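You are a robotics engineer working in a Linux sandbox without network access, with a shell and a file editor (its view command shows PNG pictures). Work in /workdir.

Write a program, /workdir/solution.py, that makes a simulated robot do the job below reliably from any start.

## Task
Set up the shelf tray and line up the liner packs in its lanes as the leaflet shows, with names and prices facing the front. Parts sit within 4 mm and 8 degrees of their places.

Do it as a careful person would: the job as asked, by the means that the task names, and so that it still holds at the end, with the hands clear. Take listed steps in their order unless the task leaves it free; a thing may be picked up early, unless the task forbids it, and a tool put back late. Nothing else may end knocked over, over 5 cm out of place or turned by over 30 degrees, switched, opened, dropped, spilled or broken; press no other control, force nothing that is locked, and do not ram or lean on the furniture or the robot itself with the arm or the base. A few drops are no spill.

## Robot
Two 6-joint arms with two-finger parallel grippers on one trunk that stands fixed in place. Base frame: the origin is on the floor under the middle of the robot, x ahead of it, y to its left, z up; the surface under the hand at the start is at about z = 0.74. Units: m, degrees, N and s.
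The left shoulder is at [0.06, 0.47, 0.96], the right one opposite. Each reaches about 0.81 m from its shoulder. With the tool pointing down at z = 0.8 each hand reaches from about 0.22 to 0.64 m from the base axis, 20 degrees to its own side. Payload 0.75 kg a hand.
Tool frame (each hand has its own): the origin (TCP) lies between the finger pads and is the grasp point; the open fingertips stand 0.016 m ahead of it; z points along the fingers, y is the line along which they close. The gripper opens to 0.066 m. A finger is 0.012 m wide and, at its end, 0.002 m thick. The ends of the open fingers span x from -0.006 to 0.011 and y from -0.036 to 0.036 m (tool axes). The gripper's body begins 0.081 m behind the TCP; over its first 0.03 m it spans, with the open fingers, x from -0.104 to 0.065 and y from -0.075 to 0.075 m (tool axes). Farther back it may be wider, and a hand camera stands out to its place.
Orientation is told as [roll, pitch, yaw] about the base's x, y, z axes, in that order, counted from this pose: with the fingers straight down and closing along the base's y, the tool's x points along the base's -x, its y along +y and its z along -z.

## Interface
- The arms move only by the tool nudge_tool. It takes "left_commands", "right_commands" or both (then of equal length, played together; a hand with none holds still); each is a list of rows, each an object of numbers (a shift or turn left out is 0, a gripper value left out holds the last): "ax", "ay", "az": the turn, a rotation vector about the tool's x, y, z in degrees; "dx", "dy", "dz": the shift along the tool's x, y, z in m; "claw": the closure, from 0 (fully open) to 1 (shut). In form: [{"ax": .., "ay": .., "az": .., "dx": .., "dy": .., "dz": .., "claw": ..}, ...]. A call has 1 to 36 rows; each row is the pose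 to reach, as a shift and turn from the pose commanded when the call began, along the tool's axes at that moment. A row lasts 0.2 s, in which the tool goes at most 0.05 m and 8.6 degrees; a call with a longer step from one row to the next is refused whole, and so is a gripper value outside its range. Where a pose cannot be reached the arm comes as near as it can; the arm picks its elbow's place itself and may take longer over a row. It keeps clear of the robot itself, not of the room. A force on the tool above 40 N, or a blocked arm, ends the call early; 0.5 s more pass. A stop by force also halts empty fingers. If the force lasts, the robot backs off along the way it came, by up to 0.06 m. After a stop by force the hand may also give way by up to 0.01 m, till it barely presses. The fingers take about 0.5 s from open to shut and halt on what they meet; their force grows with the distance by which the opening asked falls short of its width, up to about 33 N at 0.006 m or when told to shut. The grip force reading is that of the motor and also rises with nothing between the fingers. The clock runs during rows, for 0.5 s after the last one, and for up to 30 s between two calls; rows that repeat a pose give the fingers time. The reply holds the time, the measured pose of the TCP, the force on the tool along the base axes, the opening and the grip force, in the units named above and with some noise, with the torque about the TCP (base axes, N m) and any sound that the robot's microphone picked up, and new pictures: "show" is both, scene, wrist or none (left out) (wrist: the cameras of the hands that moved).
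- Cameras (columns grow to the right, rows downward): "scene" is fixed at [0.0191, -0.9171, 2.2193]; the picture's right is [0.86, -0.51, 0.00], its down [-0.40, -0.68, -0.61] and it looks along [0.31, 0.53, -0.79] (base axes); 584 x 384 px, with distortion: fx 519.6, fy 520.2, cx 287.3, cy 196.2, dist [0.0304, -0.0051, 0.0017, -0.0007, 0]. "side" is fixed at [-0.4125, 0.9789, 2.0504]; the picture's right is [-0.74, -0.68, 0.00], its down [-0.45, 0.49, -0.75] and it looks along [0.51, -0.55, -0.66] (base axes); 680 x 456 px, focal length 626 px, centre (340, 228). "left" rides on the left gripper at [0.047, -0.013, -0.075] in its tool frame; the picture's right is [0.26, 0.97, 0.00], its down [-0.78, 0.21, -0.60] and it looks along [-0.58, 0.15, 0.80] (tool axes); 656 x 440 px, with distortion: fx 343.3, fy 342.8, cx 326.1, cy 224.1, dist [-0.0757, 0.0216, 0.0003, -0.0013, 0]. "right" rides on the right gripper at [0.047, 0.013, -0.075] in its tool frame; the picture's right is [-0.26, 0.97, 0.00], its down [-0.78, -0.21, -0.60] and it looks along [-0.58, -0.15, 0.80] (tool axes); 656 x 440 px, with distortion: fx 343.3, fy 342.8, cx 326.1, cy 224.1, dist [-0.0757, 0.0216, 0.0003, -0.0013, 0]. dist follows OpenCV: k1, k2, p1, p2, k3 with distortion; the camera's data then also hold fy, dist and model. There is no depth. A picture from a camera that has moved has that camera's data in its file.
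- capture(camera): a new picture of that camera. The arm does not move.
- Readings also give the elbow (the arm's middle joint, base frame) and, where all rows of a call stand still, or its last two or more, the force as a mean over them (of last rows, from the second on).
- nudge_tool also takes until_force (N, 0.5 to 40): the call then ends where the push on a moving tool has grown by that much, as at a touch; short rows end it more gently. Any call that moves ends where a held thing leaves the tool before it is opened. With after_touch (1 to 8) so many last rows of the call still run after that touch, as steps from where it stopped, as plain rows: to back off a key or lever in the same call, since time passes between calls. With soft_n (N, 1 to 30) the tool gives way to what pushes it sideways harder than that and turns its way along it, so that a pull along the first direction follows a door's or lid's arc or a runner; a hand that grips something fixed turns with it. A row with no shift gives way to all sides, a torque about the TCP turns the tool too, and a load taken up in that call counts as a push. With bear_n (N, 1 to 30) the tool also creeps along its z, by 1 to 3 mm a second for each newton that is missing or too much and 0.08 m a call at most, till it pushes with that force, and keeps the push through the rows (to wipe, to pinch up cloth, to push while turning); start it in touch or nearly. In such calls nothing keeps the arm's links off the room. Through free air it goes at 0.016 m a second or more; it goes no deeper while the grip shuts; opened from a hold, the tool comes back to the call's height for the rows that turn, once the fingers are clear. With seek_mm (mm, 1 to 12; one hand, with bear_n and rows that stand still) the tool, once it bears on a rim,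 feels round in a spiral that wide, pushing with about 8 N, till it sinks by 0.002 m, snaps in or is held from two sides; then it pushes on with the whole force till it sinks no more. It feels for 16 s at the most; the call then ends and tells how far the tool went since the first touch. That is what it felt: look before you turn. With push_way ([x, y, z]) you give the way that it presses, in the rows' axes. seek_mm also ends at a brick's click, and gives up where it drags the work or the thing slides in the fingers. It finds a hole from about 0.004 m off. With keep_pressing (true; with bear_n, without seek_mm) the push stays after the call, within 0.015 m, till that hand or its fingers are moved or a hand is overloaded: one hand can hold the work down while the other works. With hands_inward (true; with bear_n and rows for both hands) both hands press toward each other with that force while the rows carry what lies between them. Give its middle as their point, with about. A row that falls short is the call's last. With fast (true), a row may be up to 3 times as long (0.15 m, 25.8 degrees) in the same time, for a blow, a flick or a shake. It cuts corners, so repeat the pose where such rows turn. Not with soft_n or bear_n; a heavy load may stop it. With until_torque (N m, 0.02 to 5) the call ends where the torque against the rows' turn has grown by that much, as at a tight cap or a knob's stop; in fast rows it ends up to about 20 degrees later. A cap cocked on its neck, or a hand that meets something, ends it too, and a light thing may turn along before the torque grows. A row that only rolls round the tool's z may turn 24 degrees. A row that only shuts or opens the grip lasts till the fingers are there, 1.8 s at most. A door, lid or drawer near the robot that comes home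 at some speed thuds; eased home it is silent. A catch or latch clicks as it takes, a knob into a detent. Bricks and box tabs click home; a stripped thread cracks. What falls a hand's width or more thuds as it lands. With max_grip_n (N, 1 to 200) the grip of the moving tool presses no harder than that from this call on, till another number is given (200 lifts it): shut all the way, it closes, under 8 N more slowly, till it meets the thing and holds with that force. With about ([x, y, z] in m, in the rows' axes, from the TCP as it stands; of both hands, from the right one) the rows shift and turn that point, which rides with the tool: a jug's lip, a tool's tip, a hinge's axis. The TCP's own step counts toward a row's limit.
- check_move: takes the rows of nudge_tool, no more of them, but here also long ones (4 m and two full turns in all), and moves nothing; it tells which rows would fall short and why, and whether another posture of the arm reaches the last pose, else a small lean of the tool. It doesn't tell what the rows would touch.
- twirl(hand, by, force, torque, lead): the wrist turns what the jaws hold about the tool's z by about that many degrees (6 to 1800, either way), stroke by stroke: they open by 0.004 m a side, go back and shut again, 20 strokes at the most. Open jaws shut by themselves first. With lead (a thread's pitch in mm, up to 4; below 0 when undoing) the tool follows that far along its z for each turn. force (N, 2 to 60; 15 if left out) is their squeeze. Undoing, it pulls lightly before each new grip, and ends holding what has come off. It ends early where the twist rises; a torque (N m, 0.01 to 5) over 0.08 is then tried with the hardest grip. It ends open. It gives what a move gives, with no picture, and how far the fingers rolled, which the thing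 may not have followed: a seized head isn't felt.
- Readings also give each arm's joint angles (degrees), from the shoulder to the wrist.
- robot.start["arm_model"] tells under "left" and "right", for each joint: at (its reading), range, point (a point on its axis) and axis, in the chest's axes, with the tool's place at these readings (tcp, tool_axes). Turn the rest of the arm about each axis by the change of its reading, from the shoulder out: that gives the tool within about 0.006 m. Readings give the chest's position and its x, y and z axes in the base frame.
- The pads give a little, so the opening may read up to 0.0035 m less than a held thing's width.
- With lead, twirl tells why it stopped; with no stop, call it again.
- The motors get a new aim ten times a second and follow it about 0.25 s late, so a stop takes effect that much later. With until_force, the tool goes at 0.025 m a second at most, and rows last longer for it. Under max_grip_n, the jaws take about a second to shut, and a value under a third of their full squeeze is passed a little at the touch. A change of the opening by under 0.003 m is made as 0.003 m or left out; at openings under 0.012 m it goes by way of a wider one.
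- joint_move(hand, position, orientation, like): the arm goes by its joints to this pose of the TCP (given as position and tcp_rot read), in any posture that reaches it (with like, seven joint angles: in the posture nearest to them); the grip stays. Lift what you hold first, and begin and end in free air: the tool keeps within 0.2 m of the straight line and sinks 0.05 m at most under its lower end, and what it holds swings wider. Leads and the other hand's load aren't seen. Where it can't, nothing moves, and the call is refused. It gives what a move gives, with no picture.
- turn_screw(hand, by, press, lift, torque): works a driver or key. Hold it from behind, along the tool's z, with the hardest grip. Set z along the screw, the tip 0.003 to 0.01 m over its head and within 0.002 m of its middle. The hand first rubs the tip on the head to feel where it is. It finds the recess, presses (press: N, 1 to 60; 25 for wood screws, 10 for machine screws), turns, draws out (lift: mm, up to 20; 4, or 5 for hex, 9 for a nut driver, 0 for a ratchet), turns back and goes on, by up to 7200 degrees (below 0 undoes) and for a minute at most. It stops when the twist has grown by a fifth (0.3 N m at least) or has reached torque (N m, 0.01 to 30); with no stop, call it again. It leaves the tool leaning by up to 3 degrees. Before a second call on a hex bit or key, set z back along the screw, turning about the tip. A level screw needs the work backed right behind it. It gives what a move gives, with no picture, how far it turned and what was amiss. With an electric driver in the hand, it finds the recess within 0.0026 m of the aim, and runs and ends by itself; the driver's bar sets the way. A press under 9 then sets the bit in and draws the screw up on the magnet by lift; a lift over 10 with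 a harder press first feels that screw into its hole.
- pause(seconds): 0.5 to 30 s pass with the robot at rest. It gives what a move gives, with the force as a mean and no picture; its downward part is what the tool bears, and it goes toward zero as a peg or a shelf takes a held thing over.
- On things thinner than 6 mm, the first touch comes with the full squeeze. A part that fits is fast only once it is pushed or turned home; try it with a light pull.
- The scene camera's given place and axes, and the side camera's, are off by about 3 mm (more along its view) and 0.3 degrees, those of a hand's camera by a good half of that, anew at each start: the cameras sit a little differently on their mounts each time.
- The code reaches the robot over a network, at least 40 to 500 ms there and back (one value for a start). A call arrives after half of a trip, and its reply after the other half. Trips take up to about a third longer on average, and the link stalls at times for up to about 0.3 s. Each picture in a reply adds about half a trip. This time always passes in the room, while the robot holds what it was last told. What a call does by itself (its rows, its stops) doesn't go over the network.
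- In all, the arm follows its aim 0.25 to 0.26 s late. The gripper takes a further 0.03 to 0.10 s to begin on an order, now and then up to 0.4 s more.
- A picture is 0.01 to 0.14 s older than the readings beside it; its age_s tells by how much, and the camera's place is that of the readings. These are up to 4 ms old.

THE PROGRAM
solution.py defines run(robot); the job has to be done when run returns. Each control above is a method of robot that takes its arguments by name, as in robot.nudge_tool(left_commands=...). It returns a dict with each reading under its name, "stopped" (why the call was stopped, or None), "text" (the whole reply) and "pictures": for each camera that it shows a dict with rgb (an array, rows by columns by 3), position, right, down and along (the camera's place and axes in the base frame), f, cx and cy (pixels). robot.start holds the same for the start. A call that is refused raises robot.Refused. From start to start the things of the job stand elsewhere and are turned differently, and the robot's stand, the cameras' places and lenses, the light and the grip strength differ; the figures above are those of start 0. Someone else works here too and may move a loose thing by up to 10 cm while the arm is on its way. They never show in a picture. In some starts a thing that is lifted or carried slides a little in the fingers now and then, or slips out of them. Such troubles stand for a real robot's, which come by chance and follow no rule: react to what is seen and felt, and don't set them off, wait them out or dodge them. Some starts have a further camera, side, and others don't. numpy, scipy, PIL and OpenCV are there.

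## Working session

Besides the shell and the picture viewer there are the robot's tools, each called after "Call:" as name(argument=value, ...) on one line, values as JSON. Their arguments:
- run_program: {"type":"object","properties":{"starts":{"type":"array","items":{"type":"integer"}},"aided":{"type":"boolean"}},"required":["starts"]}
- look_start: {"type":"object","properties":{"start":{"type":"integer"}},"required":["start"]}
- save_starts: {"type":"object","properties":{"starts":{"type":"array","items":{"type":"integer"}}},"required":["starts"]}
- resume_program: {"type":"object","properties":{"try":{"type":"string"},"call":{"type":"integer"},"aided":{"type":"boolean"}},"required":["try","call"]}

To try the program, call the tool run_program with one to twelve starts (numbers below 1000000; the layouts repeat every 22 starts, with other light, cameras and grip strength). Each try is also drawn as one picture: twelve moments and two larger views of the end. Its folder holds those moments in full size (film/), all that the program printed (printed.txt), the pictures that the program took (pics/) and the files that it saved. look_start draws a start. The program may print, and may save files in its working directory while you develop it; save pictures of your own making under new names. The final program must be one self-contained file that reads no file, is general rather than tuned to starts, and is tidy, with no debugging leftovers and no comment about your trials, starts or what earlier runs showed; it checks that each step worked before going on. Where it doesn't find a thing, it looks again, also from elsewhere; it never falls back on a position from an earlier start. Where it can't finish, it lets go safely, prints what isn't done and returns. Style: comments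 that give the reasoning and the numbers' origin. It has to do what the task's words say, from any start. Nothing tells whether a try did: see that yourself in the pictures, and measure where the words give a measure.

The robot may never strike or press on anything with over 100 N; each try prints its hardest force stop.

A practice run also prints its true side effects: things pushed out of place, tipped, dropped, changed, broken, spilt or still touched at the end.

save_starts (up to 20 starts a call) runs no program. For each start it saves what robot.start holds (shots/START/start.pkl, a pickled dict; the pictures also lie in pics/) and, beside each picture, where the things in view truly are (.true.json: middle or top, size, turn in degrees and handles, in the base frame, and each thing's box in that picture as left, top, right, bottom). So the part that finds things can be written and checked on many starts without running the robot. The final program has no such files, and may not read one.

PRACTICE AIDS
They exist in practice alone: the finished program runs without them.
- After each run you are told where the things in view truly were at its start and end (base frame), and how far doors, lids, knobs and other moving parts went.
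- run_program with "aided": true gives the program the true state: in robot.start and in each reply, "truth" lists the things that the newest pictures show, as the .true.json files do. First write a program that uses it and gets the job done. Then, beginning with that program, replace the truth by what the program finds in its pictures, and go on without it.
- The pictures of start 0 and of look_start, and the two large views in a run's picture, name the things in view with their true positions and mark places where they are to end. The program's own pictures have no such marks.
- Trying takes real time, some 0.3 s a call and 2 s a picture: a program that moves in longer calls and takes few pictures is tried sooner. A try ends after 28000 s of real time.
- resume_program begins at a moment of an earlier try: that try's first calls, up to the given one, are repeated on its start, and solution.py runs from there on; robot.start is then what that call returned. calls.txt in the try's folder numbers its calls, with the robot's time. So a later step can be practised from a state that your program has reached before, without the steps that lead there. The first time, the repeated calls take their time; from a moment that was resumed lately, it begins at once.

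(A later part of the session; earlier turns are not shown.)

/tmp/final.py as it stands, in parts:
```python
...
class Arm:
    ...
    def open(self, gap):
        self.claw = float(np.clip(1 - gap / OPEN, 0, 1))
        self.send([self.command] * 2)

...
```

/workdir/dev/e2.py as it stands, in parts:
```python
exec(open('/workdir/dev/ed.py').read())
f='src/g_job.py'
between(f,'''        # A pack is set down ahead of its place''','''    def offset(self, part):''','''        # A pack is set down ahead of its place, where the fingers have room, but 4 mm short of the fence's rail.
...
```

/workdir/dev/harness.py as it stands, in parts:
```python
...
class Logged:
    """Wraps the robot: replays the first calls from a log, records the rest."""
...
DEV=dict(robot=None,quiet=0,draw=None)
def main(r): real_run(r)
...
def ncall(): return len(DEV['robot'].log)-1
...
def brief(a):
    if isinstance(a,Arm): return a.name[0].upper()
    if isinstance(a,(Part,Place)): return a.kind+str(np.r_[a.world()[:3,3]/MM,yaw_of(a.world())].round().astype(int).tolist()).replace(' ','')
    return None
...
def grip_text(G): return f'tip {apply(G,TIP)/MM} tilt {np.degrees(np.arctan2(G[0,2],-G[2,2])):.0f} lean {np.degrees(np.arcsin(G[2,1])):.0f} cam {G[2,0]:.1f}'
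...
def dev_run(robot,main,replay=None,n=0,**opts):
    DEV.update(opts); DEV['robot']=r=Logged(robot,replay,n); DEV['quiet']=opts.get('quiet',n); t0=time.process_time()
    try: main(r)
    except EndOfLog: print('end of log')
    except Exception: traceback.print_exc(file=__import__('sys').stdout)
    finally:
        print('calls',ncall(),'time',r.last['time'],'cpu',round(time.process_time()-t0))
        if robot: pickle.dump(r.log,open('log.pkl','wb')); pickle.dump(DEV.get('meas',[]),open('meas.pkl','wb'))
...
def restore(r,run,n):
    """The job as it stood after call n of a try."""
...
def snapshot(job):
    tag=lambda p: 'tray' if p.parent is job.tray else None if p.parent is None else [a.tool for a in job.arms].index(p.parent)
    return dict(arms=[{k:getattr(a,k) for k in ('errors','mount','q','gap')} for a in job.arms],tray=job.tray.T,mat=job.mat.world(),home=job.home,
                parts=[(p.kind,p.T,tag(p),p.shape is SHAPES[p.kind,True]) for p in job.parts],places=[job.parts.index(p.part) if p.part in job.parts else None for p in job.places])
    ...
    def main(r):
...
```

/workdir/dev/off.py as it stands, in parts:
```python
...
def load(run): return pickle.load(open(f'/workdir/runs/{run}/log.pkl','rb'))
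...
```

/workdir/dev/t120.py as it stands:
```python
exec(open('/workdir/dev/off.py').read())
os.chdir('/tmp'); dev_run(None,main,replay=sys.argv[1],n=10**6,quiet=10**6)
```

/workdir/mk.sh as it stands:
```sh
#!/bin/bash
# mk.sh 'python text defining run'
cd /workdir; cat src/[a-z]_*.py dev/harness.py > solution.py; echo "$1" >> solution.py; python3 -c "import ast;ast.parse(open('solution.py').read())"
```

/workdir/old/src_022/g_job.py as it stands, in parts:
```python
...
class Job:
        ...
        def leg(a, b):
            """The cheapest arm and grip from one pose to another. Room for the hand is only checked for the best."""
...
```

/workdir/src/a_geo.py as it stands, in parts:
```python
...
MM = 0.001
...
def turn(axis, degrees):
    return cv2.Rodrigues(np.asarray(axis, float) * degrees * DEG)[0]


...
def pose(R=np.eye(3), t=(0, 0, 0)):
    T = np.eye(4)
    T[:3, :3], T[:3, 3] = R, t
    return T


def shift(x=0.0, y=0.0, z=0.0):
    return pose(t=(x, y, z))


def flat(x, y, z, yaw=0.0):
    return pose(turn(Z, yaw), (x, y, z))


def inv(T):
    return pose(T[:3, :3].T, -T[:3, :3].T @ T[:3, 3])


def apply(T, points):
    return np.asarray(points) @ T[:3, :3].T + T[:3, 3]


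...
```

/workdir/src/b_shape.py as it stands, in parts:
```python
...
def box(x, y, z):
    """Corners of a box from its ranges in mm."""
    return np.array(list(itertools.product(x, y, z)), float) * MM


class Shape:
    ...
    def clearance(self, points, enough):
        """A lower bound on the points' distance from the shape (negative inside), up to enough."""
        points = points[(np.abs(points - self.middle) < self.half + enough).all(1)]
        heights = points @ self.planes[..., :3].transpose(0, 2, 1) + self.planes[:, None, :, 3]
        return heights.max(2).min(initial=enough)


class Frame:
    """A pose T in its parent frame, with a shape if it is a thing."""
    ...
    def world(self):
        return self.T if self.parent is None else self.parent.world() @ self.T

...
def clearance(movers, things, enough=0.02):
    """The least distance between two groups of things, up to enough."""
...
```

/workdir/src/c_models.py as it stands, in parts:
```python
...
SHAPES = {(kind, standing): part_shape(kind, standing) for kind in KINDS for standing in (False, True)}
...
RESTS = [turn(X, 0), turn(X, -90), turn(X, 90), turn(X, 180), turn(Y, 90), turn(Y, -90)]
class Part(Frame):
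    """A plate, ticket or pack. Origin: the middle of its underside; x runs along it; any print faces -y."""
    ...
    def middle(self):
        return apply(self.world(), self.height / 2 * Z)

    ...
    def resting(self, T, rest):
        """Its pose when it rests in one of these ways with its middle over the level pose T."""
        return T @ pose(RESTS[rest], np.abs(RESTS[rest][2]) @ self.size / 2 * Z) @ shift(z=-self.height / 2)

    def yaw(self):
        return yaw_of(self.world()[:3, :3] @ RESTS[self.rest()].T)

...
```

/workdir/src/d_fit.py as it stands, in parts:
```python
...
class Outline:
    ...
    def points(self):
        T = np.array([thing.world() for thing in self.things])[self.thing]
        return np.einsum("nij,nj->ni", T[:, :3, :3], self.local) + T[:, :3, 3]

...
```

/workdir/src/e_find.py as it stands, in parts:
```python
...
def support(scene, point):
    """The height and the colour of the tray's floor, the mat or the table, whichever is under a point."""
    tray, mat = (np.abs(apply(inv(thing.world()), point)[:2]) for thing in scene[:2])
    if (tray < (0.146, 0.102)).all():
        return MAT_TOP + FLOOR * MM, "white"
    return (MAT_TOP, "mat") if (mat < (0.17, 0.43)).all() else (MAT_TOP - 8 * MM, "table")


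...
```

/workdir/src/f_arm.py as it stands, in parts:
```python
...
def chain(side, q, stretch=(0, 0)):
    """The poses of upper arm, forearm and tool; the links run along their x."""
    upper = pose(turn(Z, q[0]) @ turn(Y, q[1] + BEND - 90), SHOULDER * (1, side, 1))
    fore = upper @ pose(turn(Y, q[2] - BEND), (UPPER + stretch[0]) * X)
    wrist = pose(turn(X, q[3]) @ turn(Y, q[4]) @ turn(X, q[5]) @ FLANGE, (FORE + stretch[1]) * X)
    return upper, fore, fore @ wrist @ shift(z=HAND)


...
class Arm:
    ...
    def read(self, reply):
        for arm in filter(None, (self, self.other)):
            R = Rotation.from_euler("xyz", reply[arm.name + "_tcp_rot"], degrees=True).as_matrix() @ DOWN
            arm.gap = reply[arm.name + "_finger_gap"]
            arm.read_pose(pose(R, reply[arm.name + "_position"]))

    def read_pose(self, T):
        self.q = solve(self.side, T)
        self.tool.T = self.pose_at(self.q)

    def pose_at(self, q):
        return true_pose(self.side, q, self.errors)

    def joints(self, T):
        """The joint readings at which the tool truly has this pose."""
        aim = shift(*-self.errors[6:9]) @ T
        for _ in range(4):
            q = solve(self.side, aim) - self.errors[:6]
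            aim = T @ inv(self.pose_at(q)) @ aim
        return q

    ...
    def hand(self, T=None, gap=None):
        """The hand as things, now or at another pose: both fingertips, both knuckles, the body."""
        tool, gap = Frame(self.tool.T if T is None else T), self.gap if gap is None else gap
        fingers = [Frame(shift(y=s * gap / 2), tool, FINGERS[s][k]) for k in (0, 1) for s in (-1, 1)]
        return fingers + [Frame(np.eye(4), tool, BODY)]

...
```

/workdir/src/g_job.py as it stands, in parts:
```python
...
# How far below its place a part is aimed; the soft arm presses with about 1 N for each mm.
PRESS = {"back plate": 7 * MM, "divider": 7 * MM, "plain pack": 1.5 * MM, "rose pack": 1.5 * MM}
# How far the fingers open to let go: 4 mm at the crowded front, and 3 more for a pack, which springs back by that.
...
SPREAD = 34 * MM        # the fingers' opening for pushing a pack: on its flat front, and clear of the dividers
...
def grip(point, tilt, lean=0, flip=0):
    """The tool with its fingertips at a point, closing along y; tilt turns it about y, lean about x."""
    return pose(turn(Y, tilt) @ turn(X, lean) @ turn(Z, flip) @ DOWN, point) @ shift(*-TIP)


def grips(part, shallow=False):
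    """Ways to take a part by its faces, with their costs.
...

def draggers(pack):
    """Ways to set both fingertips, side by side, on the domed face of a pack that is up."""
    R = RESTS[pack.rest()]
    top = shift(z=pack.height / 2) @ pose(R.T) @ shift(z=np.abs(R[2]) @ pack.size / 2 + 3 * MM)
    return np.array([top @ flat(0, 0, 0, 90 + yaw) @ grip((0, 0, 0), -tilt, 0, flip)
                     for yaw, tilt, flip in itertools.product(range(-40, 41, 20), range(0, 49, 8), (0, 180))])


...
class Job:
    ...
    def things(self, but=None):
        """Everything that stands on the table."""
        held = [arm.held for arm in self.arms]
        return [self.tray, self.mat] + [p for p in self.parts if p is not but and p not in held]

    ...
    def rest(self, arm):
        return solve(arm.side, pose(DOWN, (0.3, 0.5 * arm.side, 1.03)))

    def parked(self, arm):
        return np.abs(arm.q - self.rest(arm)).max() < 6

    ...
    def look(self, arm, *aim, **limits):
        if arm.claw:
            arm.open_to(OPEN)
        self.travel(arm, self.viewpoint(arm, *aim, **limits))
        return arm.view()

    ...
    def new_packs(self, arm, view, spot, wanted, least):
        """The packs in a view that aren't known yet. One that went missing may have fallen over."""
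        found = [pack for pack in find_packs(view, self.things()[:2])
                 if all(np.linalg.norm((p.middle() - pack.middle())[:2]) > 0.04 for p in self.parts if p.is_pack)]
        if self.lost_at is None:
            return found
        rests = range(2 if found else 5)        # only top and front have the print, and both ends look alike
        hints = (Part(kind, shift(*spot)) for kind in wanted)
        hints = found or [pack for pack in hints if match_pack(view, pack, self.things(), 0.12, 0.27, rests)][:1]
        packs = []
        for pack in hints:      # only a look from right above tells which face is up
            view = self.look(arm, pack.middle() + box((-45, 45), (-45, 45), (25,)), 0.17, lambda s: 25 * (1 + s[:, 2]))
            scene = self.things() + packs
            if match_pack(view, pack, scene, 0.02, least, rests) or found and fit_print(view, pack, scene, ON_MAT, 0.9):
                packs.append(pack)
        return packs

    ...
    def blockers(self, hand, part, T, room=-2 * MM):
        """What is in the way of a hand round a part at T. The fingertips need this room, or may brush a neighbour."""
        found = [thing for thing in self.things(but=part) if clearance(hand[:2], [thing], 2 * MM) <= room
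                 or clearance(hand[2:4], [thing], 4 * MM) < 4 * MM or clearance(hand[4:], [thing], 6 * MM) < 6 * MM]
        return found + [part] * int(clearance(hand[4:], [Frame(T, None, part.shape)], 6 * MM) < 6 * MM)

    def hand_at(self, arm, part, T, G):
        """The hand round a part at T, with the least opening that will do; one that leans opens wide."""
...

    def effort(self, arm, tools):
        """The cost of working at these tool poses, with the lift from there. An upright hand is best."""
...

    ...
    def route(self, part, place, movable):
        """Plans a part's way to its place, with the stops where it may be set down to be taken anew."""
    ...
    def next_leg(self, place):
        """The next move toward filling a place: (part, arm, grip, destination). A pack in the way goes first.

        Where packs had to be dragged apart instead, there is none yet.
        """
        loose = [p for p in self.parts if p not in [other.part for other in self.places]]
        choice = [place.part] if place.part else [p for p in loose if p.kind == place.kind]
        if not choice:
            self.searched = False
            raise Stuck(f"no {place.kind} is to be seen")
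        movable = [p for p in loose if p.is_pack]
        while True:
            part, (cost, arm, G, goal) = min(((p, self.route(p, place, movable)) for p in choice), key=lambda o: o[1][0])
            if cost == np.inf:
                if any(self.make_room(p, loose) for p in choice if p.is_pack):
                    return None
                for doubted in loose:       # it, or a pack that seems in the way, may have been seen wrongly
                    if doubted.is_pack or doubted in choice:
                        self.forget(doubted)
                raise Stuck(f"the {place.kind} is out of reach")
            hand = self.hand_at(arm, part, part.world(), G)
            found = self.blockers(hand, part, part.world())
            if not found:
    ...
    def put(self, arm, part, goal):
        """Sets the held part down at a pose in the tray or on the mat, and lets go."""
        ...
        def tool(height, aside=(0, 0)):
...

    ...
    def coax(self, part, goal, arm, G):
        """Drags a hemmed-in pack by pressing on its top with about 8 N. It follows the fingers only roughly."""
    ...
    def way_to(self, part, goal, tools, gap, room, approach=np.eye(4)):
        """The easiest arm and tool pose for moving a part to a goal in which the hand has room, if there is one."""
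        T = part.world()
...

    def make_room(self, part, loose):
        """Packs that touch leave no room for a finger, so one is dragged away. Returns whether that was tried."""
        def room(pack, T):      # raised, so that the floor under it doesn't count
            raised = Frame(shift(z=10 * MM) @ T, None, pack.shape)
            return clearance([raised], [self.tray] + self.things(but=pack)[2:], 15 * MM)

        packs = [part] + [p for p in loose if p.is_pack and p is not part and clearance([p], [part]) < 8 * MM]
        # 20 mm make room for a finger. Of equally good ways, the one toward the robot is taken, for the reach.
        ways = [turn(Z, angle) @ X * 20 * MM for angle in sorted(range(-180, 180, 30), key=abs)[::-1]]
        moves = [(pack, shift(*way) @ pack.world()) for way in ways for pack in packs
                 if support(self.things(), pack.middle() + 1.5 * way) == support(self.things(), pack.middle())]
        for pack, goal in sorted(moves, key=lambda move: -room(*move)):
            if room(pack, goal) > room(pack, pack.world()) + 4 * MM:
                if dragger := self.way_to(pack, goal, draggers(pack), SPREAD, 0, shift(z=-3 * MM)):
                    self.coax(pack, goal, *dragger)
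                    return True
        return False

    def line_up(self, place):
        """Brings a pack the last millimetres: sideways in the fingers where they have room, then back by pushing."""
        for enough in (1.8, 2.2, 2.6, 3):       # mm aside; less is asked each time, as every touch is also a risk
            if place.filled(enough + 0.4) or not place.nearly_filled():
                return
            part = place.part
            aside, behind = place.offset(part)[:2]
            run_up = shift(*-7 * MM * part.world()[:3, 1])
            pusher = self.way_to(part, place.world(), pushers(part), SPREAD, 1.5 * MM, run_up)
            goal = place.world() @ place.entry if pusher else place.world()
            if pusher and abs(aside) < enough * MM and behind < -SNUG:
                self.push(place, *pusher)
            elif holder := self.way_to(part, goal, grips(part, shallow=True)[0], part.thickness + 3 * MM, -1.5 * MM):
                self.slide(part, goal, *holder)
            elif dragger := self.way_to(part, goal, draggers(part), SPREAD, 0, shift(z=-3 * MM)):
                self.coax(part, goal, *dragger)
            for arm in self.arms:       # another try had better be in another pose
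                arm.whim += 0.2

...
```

View /workdir/runs/053_start111/film.png

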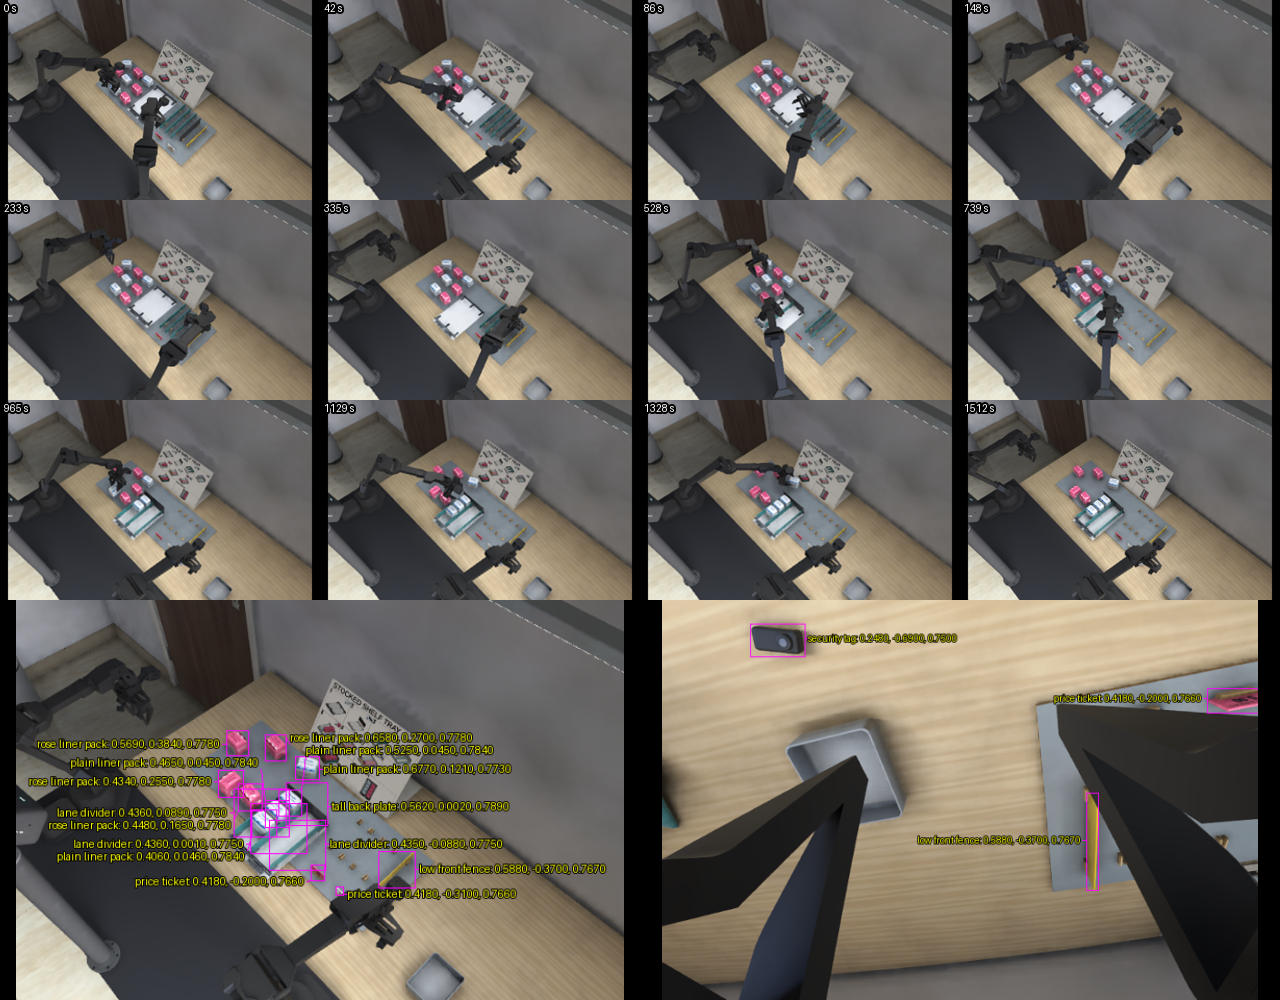

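```bash
cd /workdir && cat dev/off.py; cat > dev/t132.py <<'E'
exec(open('/workdir/dev/off.py').read())
os.chdir('/tmp')
run,n=sys.argv[1],int(sys.argv[2])
DEV['quiet']=10**9; DEV['robot']=r=Logged(None,run,0)
job=restore(r,run,n)
placed=[p.part for p in job.places]
loose=[p for p in job.parts if p not in placed]
pack=next(p for p in loose if p.kind=='plain pack'); place=next(p for p in job.places if p.part is None)
print([brief(p) for p in loose])
rng=np.random.default_rng(1); t0=time.time()
res=[]
while len(res)<int(sys.argv[3]):
    x,y=rng.uniform(.6,.73),rng.uniform(0.0,.5); rest=rng.choice([0,1,2,3,4,5],p=[.2,.3,.3,.06,.07,.07]); yaw=rng.uniform(-180,180)
    z=support(job.things(),np.array([x,y,.8]))[0]
    T=pack.resting(flat(x,y,z,yaw),rest); pack.put(T,None); pack.shape=SHAPES[pack.kind,False]
    if clearance([Frame(shift(z=.01)@T,None,pack.shape)],[job.tray]+job.things(but=pack)[2:])<1*MM: continue
    c=job.route(pack,place,[p for p in loose if p.is_pack])[0]
    R = RESTS[pack.rest()]
    top = shift(z=pack.height / 2) @ pose(R.T) @ shift(z=np.abs(R[2]) @ pack.size / 2 + 3 * MM)
    D=np.array([top @ flat(0, 0, 0, yw) @ grip((0, 0, 0), -tilt, 0, flip) for yw, tilt, flip in itertools.product(range(0,360,20), range(0, 57, 8), (0, 180))])
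    d=None
    if c==np.inf:
        d=job.way_to(pack,shift(-.02)@T,D,SPREAD,0,shift(z=-3*MM))
    res.append((x,y,rest,yaw,c,d is not None))
    print('%.3f %.3f rest %d yaw %4d cost %5.1f'%(x,y,rest,yaw,c),'' if c<np.inf else 'DRAG '+grip_text(pack.world()@d[1])[-30:] if d else 'NONE',flush=True)
res=np.array(res,float); print('route',np.mean(res[:,4]<np.inf),'or drag',np.mean((res[:,4]<np.inf)|(res[:,5]>0)),time.time()-t0)
E
python3 dev/t132.py 053_start111 442 60 | grep -v "[0-9] *$"; 
```

```text
# offline helper: exec src + harness
exec(open('/workdir/dev/vz.py').read())
exec(open('/workdir/dev/harness.py').read())
def load(run): return pickle.load(open(f'/workdir/runs/{run}/log.pkl','rb'))
def thaw(r): return Logged.thaw(None,r)
def calibrated(run):
    """A job after locate_tray and calibration, replayed."""
    r=Logged(None,run,10**6); DEV['robot']=r; DEV['quiet']=10**6
    job=Job(r); c=pickle.load(open('/workdir/dev/cal009.pkl' if run=='009_start0' else f'/workdir/runs/{run}/cal.pkl','rb'))
    job.tray.T=job.home=c[2]; job.mat.put(job.tray.T@shift(2*MM))
    for a,x in zip(job.arms,c): a.errors,a.doubt,a.mount=x
    return job,r
def views(job,log,a,b):
    for k in range(a,min(b,len(log))):
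        n,kw,r=log[k]
        for arm in job.arms:
            if arm.name+'_position' in r: arm.read(r)
        if n=='capture' and kw['camera'] in('left','right'):
            arm=job.arms[kw['camera']=='right']; p=thaw(r)['pictures'][arm.name]
            arm.read_pose(shift(*-arm.camera_shift)@camera_pose(p)@inv(camera_mount(arm.side)))
            yield k,arm,arm.view(p)
def true_plates(job):
    T=job.home
    L=[('divider',38,-160,0),('divider',38,-210,0),('divider',38,-260,0),('back plate',38,-313.5,0),('fence',38,-370,0),('rose ticket',-132,-200,-90),('plain ticket',-132,-310,-90)]
    return [Part(k,T@flat(x*MM,y*MM,0,a)) for k,x,y,a in L]
def commands(log):
    """(k, side, command rows in joints, q before, q after, reply)"""
    at={};q={}
    def rd(r,h,s): return solve(s,pose(Rotation.from_euler("xyz", r[h + "_tcp_rot"], degrees=True).as_matrix() @ DOWN,r[h+'_position']))
    for k,(n,kw,r) in enumerate(log):
        for h,s in (('left',1),('right',-1)):
            if h+'_position' not in r: continue
            new=rd(r,h,s)
            if n=='joint_move' and kw['hand']==h:
                at[h]=pose(Rotation.from_euler("xyz", kw['orientation'], degrees=True).as_matrix() @ DOWN,kw['position'])
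            if n=='nudge_tool' and h+'_commands' in kw:
                Ts=[at[h]@step(np.array([row.get(c,0) for c in ("dx", "dy", "dz", "ax", "ay", "az")])*(1,1,1,DEG,DEG,DEG)) for row in kw[h+'_commands']]
                yield k,s,np.array([solve(s,at[h])]+[solve(s,T) for T in Ts]),q[h],new,r
                at[h]=Ts[-1] if not r['stopped'] else chain(s,new)[2]
            q[h]=new
def jac(s,q):
    T=chain(s,q)[2];J=[]
    for e in np.eye(6):
        U=chain(s,q+1e-4*e)[2];J.append(np.r_[U[:3,3]-T[:3,3],rotvec(U[:3,:3]@T[:3,:3].T)]/(1e-4*DEG))
    return np.array(J).T
def plot(x,y,c=None,title='',W=400,H=300):
    im=np.full((H,W,3),255,'uint8');x=np.asarray(x,float);y=np.asarray(y,float)
    if not len(x): return im
    lo=np.array([x.min(),y.min()]);hi=np.array([x.max(),y.max()])+1e-9
    P=lambda a,b:(int(30+(a-lo[0])/(hi[0]-lo[0])*(W-40)),int(H-20-(b-lo[1])/(hi[1]-lo[1])*(H-45)))
    cv2.line(im,P(lo[0],0),P(hi[0],0),(200,200,200));cv2.line(im,P(0,lo[1]),P(0,hi[1]),(200,200,200))
    pal=[(255,0,0),(0,0,255),(0,160,0),(0,160,255),(200,0,200),(0,0,0)]
    for i in range(len(x)): cv2.circle(im,P(x[i],y[i]),2,pal[int(c[i])%6 if c is not None else 0],-1)
    cv2.putText(im,f'x {lo[0]:.2f}..{hi[0]:.2f}  y {lo[1]:.2f}..{hi[1]:.2f}',(30,H-4),0,.45,(0,0,0));cv2.putText(im,title,(60,14),0,.5,(0,0,0))
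    return im
def torques(s,q,r):
    h='left' if s>0 else 'right'; J=jac(s,q); T=chain(s,q)[2]
    Jw=J[:3]+np.cross(J[3:].T,-HAND*T[:3,2]).T
    return np.r_[(Jw.T@r[h+'_force'])[:3],(J[3:].T@r[h+'_torque'])[3:]]
def at(run,n,state=None):
    """job restored from a checkpoint, arms at their readings of call n; returns job, log"""
    r=Logged(None,run,0); DEV['robot']=r; DEV['quiet']=10**6
    job=restore(r,run,state or n); log=load(run)
    return job,log
def view_at(job,log,n):
    k=max(k for k in range(n) if 'left_position' in log[k][2]); job.arms[0].read(log[k][2])
    return next(views(job,log,n,n+1))[1:]
def meas(run): return pickle.load(open(f'/workdir/runs/{run}/meas.pkl','rb'))
def rebuild(log,m):
    """(job, arm, view, part) just before a logged measurement"""
    r=Logged.__new__(Logged); r.robot=None; r.log=log[:m['call']+1]; r.old=[]; r.Refused=Exception; r.start=r.last=thaw(log[0][2]); DEV['robot']=r; DEV['quiet']=10**6
    job=Job(r); d=m['before']
    for a,s in zip(job.arms,d['arms']): a.__dict__.update(s); a.tool.T=a.pose_at(a.q)
    job.tray.T,job.home=d['tray'],d['home']; job.mat.put(d['mat'])
    for kind,T,tag,standing in d['parts']:
        p=Part(kind,T,standing); p.parent=job.tray if tag=='tray' else None if tag is None else job.arms[tag].tool; job.parts.append(p)
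        if tag in (0,1): job.arms[tag].held=p
    for p,k in zip(job.places,d['places']): p.part=None if k is None else job.parts[k]
    arm=job.arms[m['arm']]; k=max(k for k in range(m['call']+1) if log[k][0]=='capture' and log[k][1]['camera']==arm.name)
    job.truth=log[k][2]['truth']
    return job,arm,arm.view(thaw(log[k][2])['pictures'][arm.name]),None if m['part'] is None else job.parts[m['part']]
def true_of(job,part):
    c=apply(part.world(),part.height/2*Z); T=[t for t in job.truth if part.kind.split()[-1] in t['name']]
    return min(T,key=lambda t:np.linalg.norm(t['centre']-c)) if T else None
def true_tray(job): return next((t for t in job.truth if 'tray' in t['name']),None)
['rose pack[669,257,748,-99]', 'rose pack[558,156,748,-94]', 'plain pack[664,151,748,-88]', 'rose pack[453,161,748,-99]', 'rose pack[584,373,748,85]', 'fence[570,-381,748,-3]', 'rose ticket[408,-203,748,-93]', 'plain ticket[403,-313,748,-93]']
0.671 0.014 rest 2 yaw   13 cost   inf NONE
0.636 0.004 rest 2 yaw   79 cost   inf NONE
0.708 0.031 rest 3 yaw -120 cost   inf NONE
0.652 0.003 rest 1 yaw  -28 cost   inf NONE
0.729 0.122 rest 1 yaw -153 cost   inf NONE
0.707 0.031 rest 0 yaw  166 cost   inf NONE
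0.661 0.046 rest 2 yaw   41 cost   inf NONE
0.709 0.028 rest 1 yaw   21 cost   inf NONE
0.648 0.029 rest 2 yaw -163 cost   inf NONE
0.705 0.134 rest 1 yaw  116 cost   inf NONE
0.697 0.063 rest 3 yaw  119 cost   inf NONE
0.708 0.026 rest 3 yaw  112 cost   inf NONE
0.692 0.108 rest 1 yaw   15 cost   inf NONE
0.680 0.019 rest 0 yaw -104 cost   inf NONE
```

```bash
cd /workdir && cat > dev/t133.py <<'E'
exec(open('/workdir/dev/off.py').read())
os.chdir('/tmp')
def blind(r):
    for c in ("scene","side"): r.start["pictures"].pop(c,None)
    main(r)
def grab(s,part,loose):
    pickle.dump(snapshot(s),open('/tmp/s500.pkl','wb')); print('saved',ncall()); raise EndOfLog
Job.make_room=grab
dev_run(None,blind,replay='053_start111',n=10**6,quiet=10**6)
E
python3 dev/t133.py | tail -3
cat > dev/t134.py <<'E'
exec(open('/workdir/dev/off.py').read())
log=load('053_start111')
d=pickle.load(open('/tmp/s500.pkl','rb'))
r=Logged(None,'053_start111',0); DEV['robot']=r; DEV['quiet']=10**6
job=Job(r)
for a,s in zip(job.arms,d['arms']): a.__dict__.update(s); a.tool.T=a.pose_at(a.q)
job.tray.T,job.home=d['tray'],d['home']; job.mat.put(d['mat'])
for kind,T,tag,standing in d['parts']:
    p=Part(kind,T,standing); p.parent=job.tray if tag=='tray' else None; job.parts.append(p)
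for p,k in zip(job.places,d['places']): p.part=None if k is None else job.parts[k]
pack=next(p for p in job.parts if p.is_pack and p.rest())
print(pack.middle(),pack.rest(),pack.yaw())
R = RESTS[pack.rest()]
top = shift(z=pack.height / 2) @ pose(R.T) @ shift(z=np.abs(R[2]) @ pack.size / 2 + 3 * MM)
keys=list(itertools.product(range(0,360,20), range(0, 65, 8), (0, 180)))
D=np.array([top @ flat(0, 0, 0, yw) @ grip((0, 0, 0), -tilt, 0, flip) for yw, tilt, flip in keys])
arm=job.arms[0]; T=pack.world()
c=job.effort(arm,T@D)
for k in np.argsort(c)[:20]:
    if c[k]<np.inf: print(keys[k],round(c[k],1),arm.joints(T@D[k]).round(),[brief(b) or 'tray/mat' for b in job.blockers(arm.hand(shift(z=-3*MM)@T@D[k],SPREAD),pack,T,0)])
G,cost=grips(pack); c=job.effort(arm,T@G); print('grips',np.sum(c<np.inf))
for k in np.argsort(c)[:10]:
    if c[k]<np.inf: print(k,round(c[k],1),arm.joints(T@G[k]).round(),[brief(b) or 'tray/mat' for b in job.blockers(job.hand_at(arm,pack,T,G[k]),pack,T)])
E
python3 dev/t134.py
```

```text
saved 500
end of log
calls 500 time 1194.4 cpu 115
[0.7 0.1 0.8] 1 -66.00000000000003
(60, 56, 180) 1.4 [-37.  60.  58.  73.  31.  96.] ['tray/mat', 'plain pack[526,38,753,-92]', 'divider[438,85,754,-3]', 'back plate[564,-9,753,87]']
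(20, 48, 180) 1.5 [ -25.   58.   57.  -35.   25. -129.] ['rose pack[669,257,748,-99]']
(60, 48, 180) 1.8 [-36.  61.  50.  49.  35. 120.] ['plain pack[526,38,753,-92]', 'divider[438,85,754,-3]', 'back plate[564,-9,753,87]']
(60, 64, 180) 2.0 [-38.  61.  62.  97.  32.  72.] ['tray/mat', 'tray/mat', 'plain pack[526,38,753,-92]', 'divider[438,85,754,-3]', 'back plate[564,-9,753,87]']
(20, 48, 0) 2.5 [-25.  59.  55. -32.  26.  49.] ['rose pack[669,257,748,-99]']
(60, 56, 0) 2.6 [-37.  60.  56.  70.  31. -81.] ['plain pack[526,38,753,-92]', 'back plate[564,-9,753,87]']
(60, 64, 0) 3.3 [ -38.   61.   61.   95.   32. -106.] ['plain pack[526,38,753,-92]', 'divider[438,85,754,-3]', 'back plate[564,-9,753,87]']
(40, 48, 0) 3.6 [-31.  57.  57.  19.  20. -17.] []
(60, 48, 0) 3.8 [-36.  62.  48.  47.  36. -58.] ['back plate[564,-9,753,87]']
(20, 56, 180) 4.0 [-25.  57.  64. -72.  18. -92.] ['rose pack[669,257,748,-99]']
(20, 40, 180) 4.2 [ -26.   61.   46.  -17.   38. -146.] ['rose pack[669,257,748,-99]']
(40, 40, 0) 4.6 [-31.  61.  46.  11.  35.  -8.] []
(20, 56, 0) 5.0 [-25.  57.  62. -67.  19.  84.] ['rose pack[669,257,748,-99]']
(20, 64, 0) 7.5 [ -24.   58.   67. -109.   21.  126.] ['rose pack[669,257,748,-99]']
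grips 0
```

```bash
cd /workdir && python3 - <<'E'
f='src/g_job.py'
s=open(f).read()
def sub(a,b):
    global s
    assert s.count(a)==1,a
    s=s.replace(a,b)
sub('''def draggers(pack):
    """Ways to set both fingertips, side by side, on the domed face of a pack that is up."""
''','''def draggers(pack, yaws=range(-40, 41, 20)):
    """Ways to set both fingertips, side by side, on the domed face of a pack that is up. At yaw 0, from its front."""
''')
sub("itertools.product(range(-40, 41, 20), range(0, 49, 8), (0, 180))","itertools.product(yaws, range(0, 49, 8), (0, 180))")
i=s.index('    def make_room(self'); j=s.index('    def line_up(self')
s=s[:i]+'''    def drag_free(self, part, loose):
        """Drags a pack that can't be gripped apart from one that it touches, or else nearer. Returns whether it could."""
        def room(pack, T):      # raised, so that the floor under it doesn't count
            raised = Frame(shift(z=10 * MM) @ T, None, pack.shape)
            return clearance([raised], [self.tray] + self.things(but=pack)[2:], 15 * MM)

        def distance(T):        # from the middle of the places where packs are set aside
            return np.linalg.norm(apply(inv(self.mat.world()) @ T, part.height / 2 * Z)[:2] - (-30 * MM, 280 * MM))

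        packs = [part] + [p for p in loose if p.is_pack and p is not part and clearance([p], [part]) < 8 * MM]
        # 20 mm make room for a finger. Of equally good ways, the one toward the robot is taken, for the reach.
        ways = [turn(Z, angle) @ X * 20 * MM for angle in sorted(range(-180, 180, 30), key=abs)[::-1]]
        moves = [(pack, shift(*way) @ pack.world()) for way in ways for pack in packs
                 if support(self.things(), pack.middle() + 1.5 * way) == support(self.things(), pack.middle())]
        apart = [(pack, T) for pack, T in moves if room(pack, T) > room(pack, pack.world()) + 4 * MM]
        nearer = [(pack, T) for pack, T in moves
                  if pack is part and room(pack, T) > 8 * MM and distance(T) < distance(part.world()) - 8 * MM]
        for pack, goal in sorted(apart, key=lambda m: -room(*m)) + sorted(nearer, key=lambda m: distance(m[1])):
            if dragger := self.way_to(pack, goal, draggers(pack, range(0, 360, 10)), SPREAD, 0, shift(z=-3 * MM)):
                self.coax(pack, goal, *dragger)
                return True
        return False

'''+s[j:]
sub("self.make_room(p, loose)","self.drag_free(p, loose)")
sub("Where packs had to be dragged apart instead, there is none yet.","Where a pack had to be dragged free instead, there is none yet.")
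open(f,'w').write(s)
E
awk 'length > 125' src/g_job.py
sed -i 's/Job.make_room=grab/Job.drag_free=grab/' dev/t133.py
cat > dev/t135.py <<'E'
exec(open('/workdir/dev/t134.py').read().split('print(pack.middle')[0])
place=next(p for p in job.places if p.part is None)
def fake(pack,goal,arm,G):
    print('coax',brief(pack),(goal-pack.world())[:2,3]/MM,arm.name,arm.joints(pack.world()@G).round()); pack.put(goal,None)
job.coax=fake
for k in range(8):
    t0=time.time(); leg=job.next_leg(place); print(round(time.time()-t0,1),'s')
    if leg: print(brief(leg[0]),leg[1].name,grip_text(leg[2]),leg[3][:3,3]); break
E
python3 dev/t135.py; grep -n "no viewpoint" -B6 runs/053_start111/say.txt | cut -c1-150
```

```text
coax plain pack[659,103,774,-66] [-10.   17.3] left [-28.  61.  46.  -4.  35.  13.]
0.3 s
0.4 s
rose pack[669,257,748,-99] left tip [ 0.   0.  32.4] tilt 18 lean -14 cam 0.3 [0.4 0.3 0.7]
88-[500] FORGET rose pack[669,257,748,-99] 
89-[500] FORGET rose pack[443,252,748,178] 
90-[500] FORGET rose pack[453,161,748,-99] 
91-[500] FORGET rose pack[584,373,748,85] 
92-[500] FORGET plain pack[659,103,774,-66] 
93-[500] FREE HANDS after Stuck('the plain pack is out of reach')
94:[519] FREE HANDS after Stuck('the right camera finds no viewpoint')
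```

```bash
cd /workdir && cat > dev/t136.py <<'E'
exec(open('/workdir/dev/off.py').read())
os.chdir('/tmp')
def blind(r):
    for c in ("scene","side"): r.start["pictures"].pop(c,None)
    main(r)
Job.drag_free=lambda *a: False
vp=Job.viewpoint
def v2(s,arm,points,*a,**k):
    try: return vp(s,arm,points,*a,**k)
    except Stuck:
        print('stuck at',ncall(),arm.name,(points.mean(0)/MM).round(),'other',(arm.other.tool.T[:3,3]/MM).round(),s.parked(arm.other))
        arm.other.read_pose(chain(arm.other.side,s.rest(arm.other))[2])
        print('parked:',vp(s,arm,points,*a,**k)); raise EndOfLog
Job.viewpoint=v2
dev_run(None,blind,replay='053_start111',n=10**6,quiet=10**6)
E
python3 dev/t136.py | tail -5
```

```text
stuck at 519 right [805.  53. 798.] other [653. 169. 925.] False
REPLAY DIVERGES at 521 nudge_tool nudge_tool
end of log
calls 520 time 1259.3 cpu 142
```

```bash
cd /workdir && python3 - <<'E'
f='src/g_job.py'
s=open(f).read()
a='''            view = self.look(arm, pack.middle() + box((-45, 45), (-45, 45), (25,)), 0.17, lambda s: 25 * (1 + s[:, 2]))
'''
b='''            try:
                view = self.look(arm, pack.middle() + box((-45, 45), (-45, 45), (25,)), 0.17, lambda s: 25 * (1 + s[:, 2]))
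            except Stuck:       # too far off to be worked with, like the packs that the leaflet pictures
                continue
'''
assert s.count(a)==1
open(f,'w').write(s.replace(a,b))
E
awk 'length > 125' src/g_job.py
./mk.sh 'def blind(r):
    for c in ("scene","side"): r.start["pictures"].pop(c,None)
    main(r)
def run(robot): dev_run(robot,blind,replay="053_start111",n=500,bad=1,file=1,quiet=490)'; sed -n 498,502p runs/053_start111/calls.txt
```

```text
498 1187.6 s capture
499 1194.4 s nudge_tool
500 1194.4 s capture
501 1203.7 s nudge_tool
502 1209.5 s nudge_tool
```

Call:
resume_program(try="053_start111", call=500, aided=true)

```text
start 111: the program ran to its end; ended at 2374 s after 529 calls; force stops 0; side effects: none; picture: runs/054_start111/film.png
truly, at the start (base frame, m): lane divider middle [0.588, -0.16, 0.769], turned -90.0 degrees; lane divider middle [0.588, -0.21, 0.769], turned -90.0 degrees; lane divider middle [0.588, -0.26, 0.769], turned -90.0 degrees; tall back plate middle [0.588, -0.314, 0.783], turned 0.0 degrees; low front fence middle [0.588, -0.37, 0.767], turned 0.0 degrees; plain liner pack middle [0.656, 0.391, 0.778], turned 136.0 degrees; plain liner pack middle [0.658, 0.165, 0.778], turned -86.0 degrees; plain liner pack middle [0.561, 0.28, 0.778], turned 83.0 degrees; plain liner pack middle [0.448, 0.27, 0.778], turned -93.0 degrees; price ticket middle [0.418, -0.31, 0.766], turned -90.0 degrees; rose liner pack middle [0.658, 0.27, 0.778], turned -96.0 degrees; rose liner pack middle [0.569, 0.384, 0.778], turned 87.0 degrees; rose liner pack middle [0.553, 0.165, 0.778], turned -91.0 degrees; rose liner pack middle [0.448, 0.165, 0.778], turned -96.0 degrees; price ticket middle [0.418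, -0.2, 0.766], turned -90.0 degrees; shelf tray middle [0.55, 0.0, 0.757], turned -90.0 degrees
truly, at the end (base frame, m): lane divider middle [0.559, 0.087, 0.775], turned -90.0 degrees; lane divider middle [0.559, 0.0, 0.775], turned -90.0 degrees; lane divider middle [0.558, -0.09, 0.775], turned 90.0 degrees; tall back plate middle [0.688, -0.001, 0.789], turned 90.0 degrees; low front fence middle [0.431, -0.001, 0.773], turned 90.0 degrees; plain liner pack middle [0.531, 0.044, 0.784], turned -91.0 degrees; plain liner pack middle [0.47, 0.044, 0.784], turned -90.0 degrees; plain liner pack middle [0.588, 0.043, 0.784], turned -90.0 degrees; plain liner pack middle [0.649, 0.043, 0.784], turned -90.0 degrees; price ticket middle [0.416, 0.045, 0.772], turned -90.0 degrees; rose liner pack middle [0.529, -0.044, 0.784], turned -90.0 degrees; rose liner pack middle [0.589, -0.046, 0.784], turned -90.0 degrees; rose liner pack middle [0.472, -0.046, 0.784], turned -91.0 degrees; rose liner pack middle [0.648, -0.047, 0.784], turned -91.0 degrees; price ticket middle [0.414, -0.045, 0.772], turned -90.0 degrees; security tag middle [0.248, -0.69, 0.75], turned -110.0 degrees
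All parts are in their places.
calls 1029 time 2374.0 cpu 111
```

```bash
cd /workdir && head -24 runs/054_start111/say.txt | cut -c1-170; rm -rf old/src_054; cp -r src old/src_054; ./mk.sh 'def run(robot): dev_run(robot,main,bad=1,file=1)'; du -sh runs; df -h /workdir | tail -1
```

```text
[500] survey -> 15 missing []
[500]   coax plain pack[659,103,774,-66] 1 by [-10.   17.3] true-est [-4.2 15.8 -0.5] yaw -65.0 tilt 85
[500] coax left tip [  0.  -28.5  29.5] tilt 120 lean 60 cam -0.4 []
[513]   coaxed plain pack[644,120,774,-66] True true-est [-1.9 12.6 -0.5] yaw -63.0 tilt 85
[513] grasp L rose pack[669,257,748,-99] tip [ 0.   0.  32.4] tilt 18 lean -14 cam 0.3
[523]  put at [  5.5 344.6  -0.4] tip [-0.5 -0.  32. ] tilt 18 lean -12 cam 0.3
[538]   released rose pack[446,342,748,89] true-est [-12.6   3.5   0.3] yaw 92.0 tilt 0
[538] grasp L plain pack[644,120,774,-66] tip [-6.1 -5.1 29.5] tilt 90 lean -90 cam -0.0
[548]  put at [169.8 164.5  36.4] tip [-5.3 -6.1 29.5] tilt 90 lean -90 cam -0.0
[551]    measure l False plain pack[601,155,864,152] held true-est [-6.7  9.3 -2.3] yaw 14.0 tilt 91
[563]   released plain pack[604,152,784,175] true-est [-5.1  9.8 -1.5] yaw 164.0 tilt 87
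[563] grasp L plain pack[604,152,784,175] tip [-6.9  0.  33.5] tilt 60 lean 0 cam -0.9
[572]  put at [140.3 164.5  -0.1] tip [-6.7 -0.  32.4] tilt 60 lean 0 cam -0.9
[574]    measure l False plain pack[573,155,834,-93] held true-est [-5.6  8.4 -0.2] yaw -90.0 tilt 5
[585]   released plain pack[576,151,748,-94] true-est [-5.5 10.   0.7] yaw -91.0 tilt 0
[585] grasp L plain pack[576,151,748,-94] tip [ 0.  0. 39.] tilt 24 lean -0 cam 0.4
[596]  put at [-86.8  44.2   5.5] tip [-0.2 -0.  40.2] tilt 24 lean -0 cam 0.4
[598]     fit tray BAD 0.00 n=0 moved [0. 0. 0. 0. 0. 0.] sd [1.  1.  0.4 0.1 0.1 0.3]
[598]     fit tray BAD 0.00 n=0 moved [0. 0. 0. 0. 0. 0.] sd [5.  5.  0.4 0.1 0.1 1.5]
[598]     fit tray BAD 0.00 n=0 moved [0. 0. 0. 0. 0. 0.] sd [40.  40.   0.4  0.1  0.1  5. ]
[611]   released plain pack[343,44,755,-93] true-est [ 0.2 -0.6 -0.1] yaw -89.0 tilt 0
[611] push left [ 1.7 -4.1  1.3 -0.3 -0.1  0. ] tip [  0.  -30.   29.5] tilt 0 lean 0 cam -0.4
[622] slide left tip [ 0.  0. 50.] tilt 0 lean 0 cam 0.0 [array([ 1.2,  3.1,  0.7, -0.1, -0.1,  0. ])]
[622] grasp L plain pack[350,44,754,-93] tip [ 0.  0. 50.] tilt 0 lean 0 cam 0.0
22G	runs
/dev/vda        252G   24G   58G  29% /
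```

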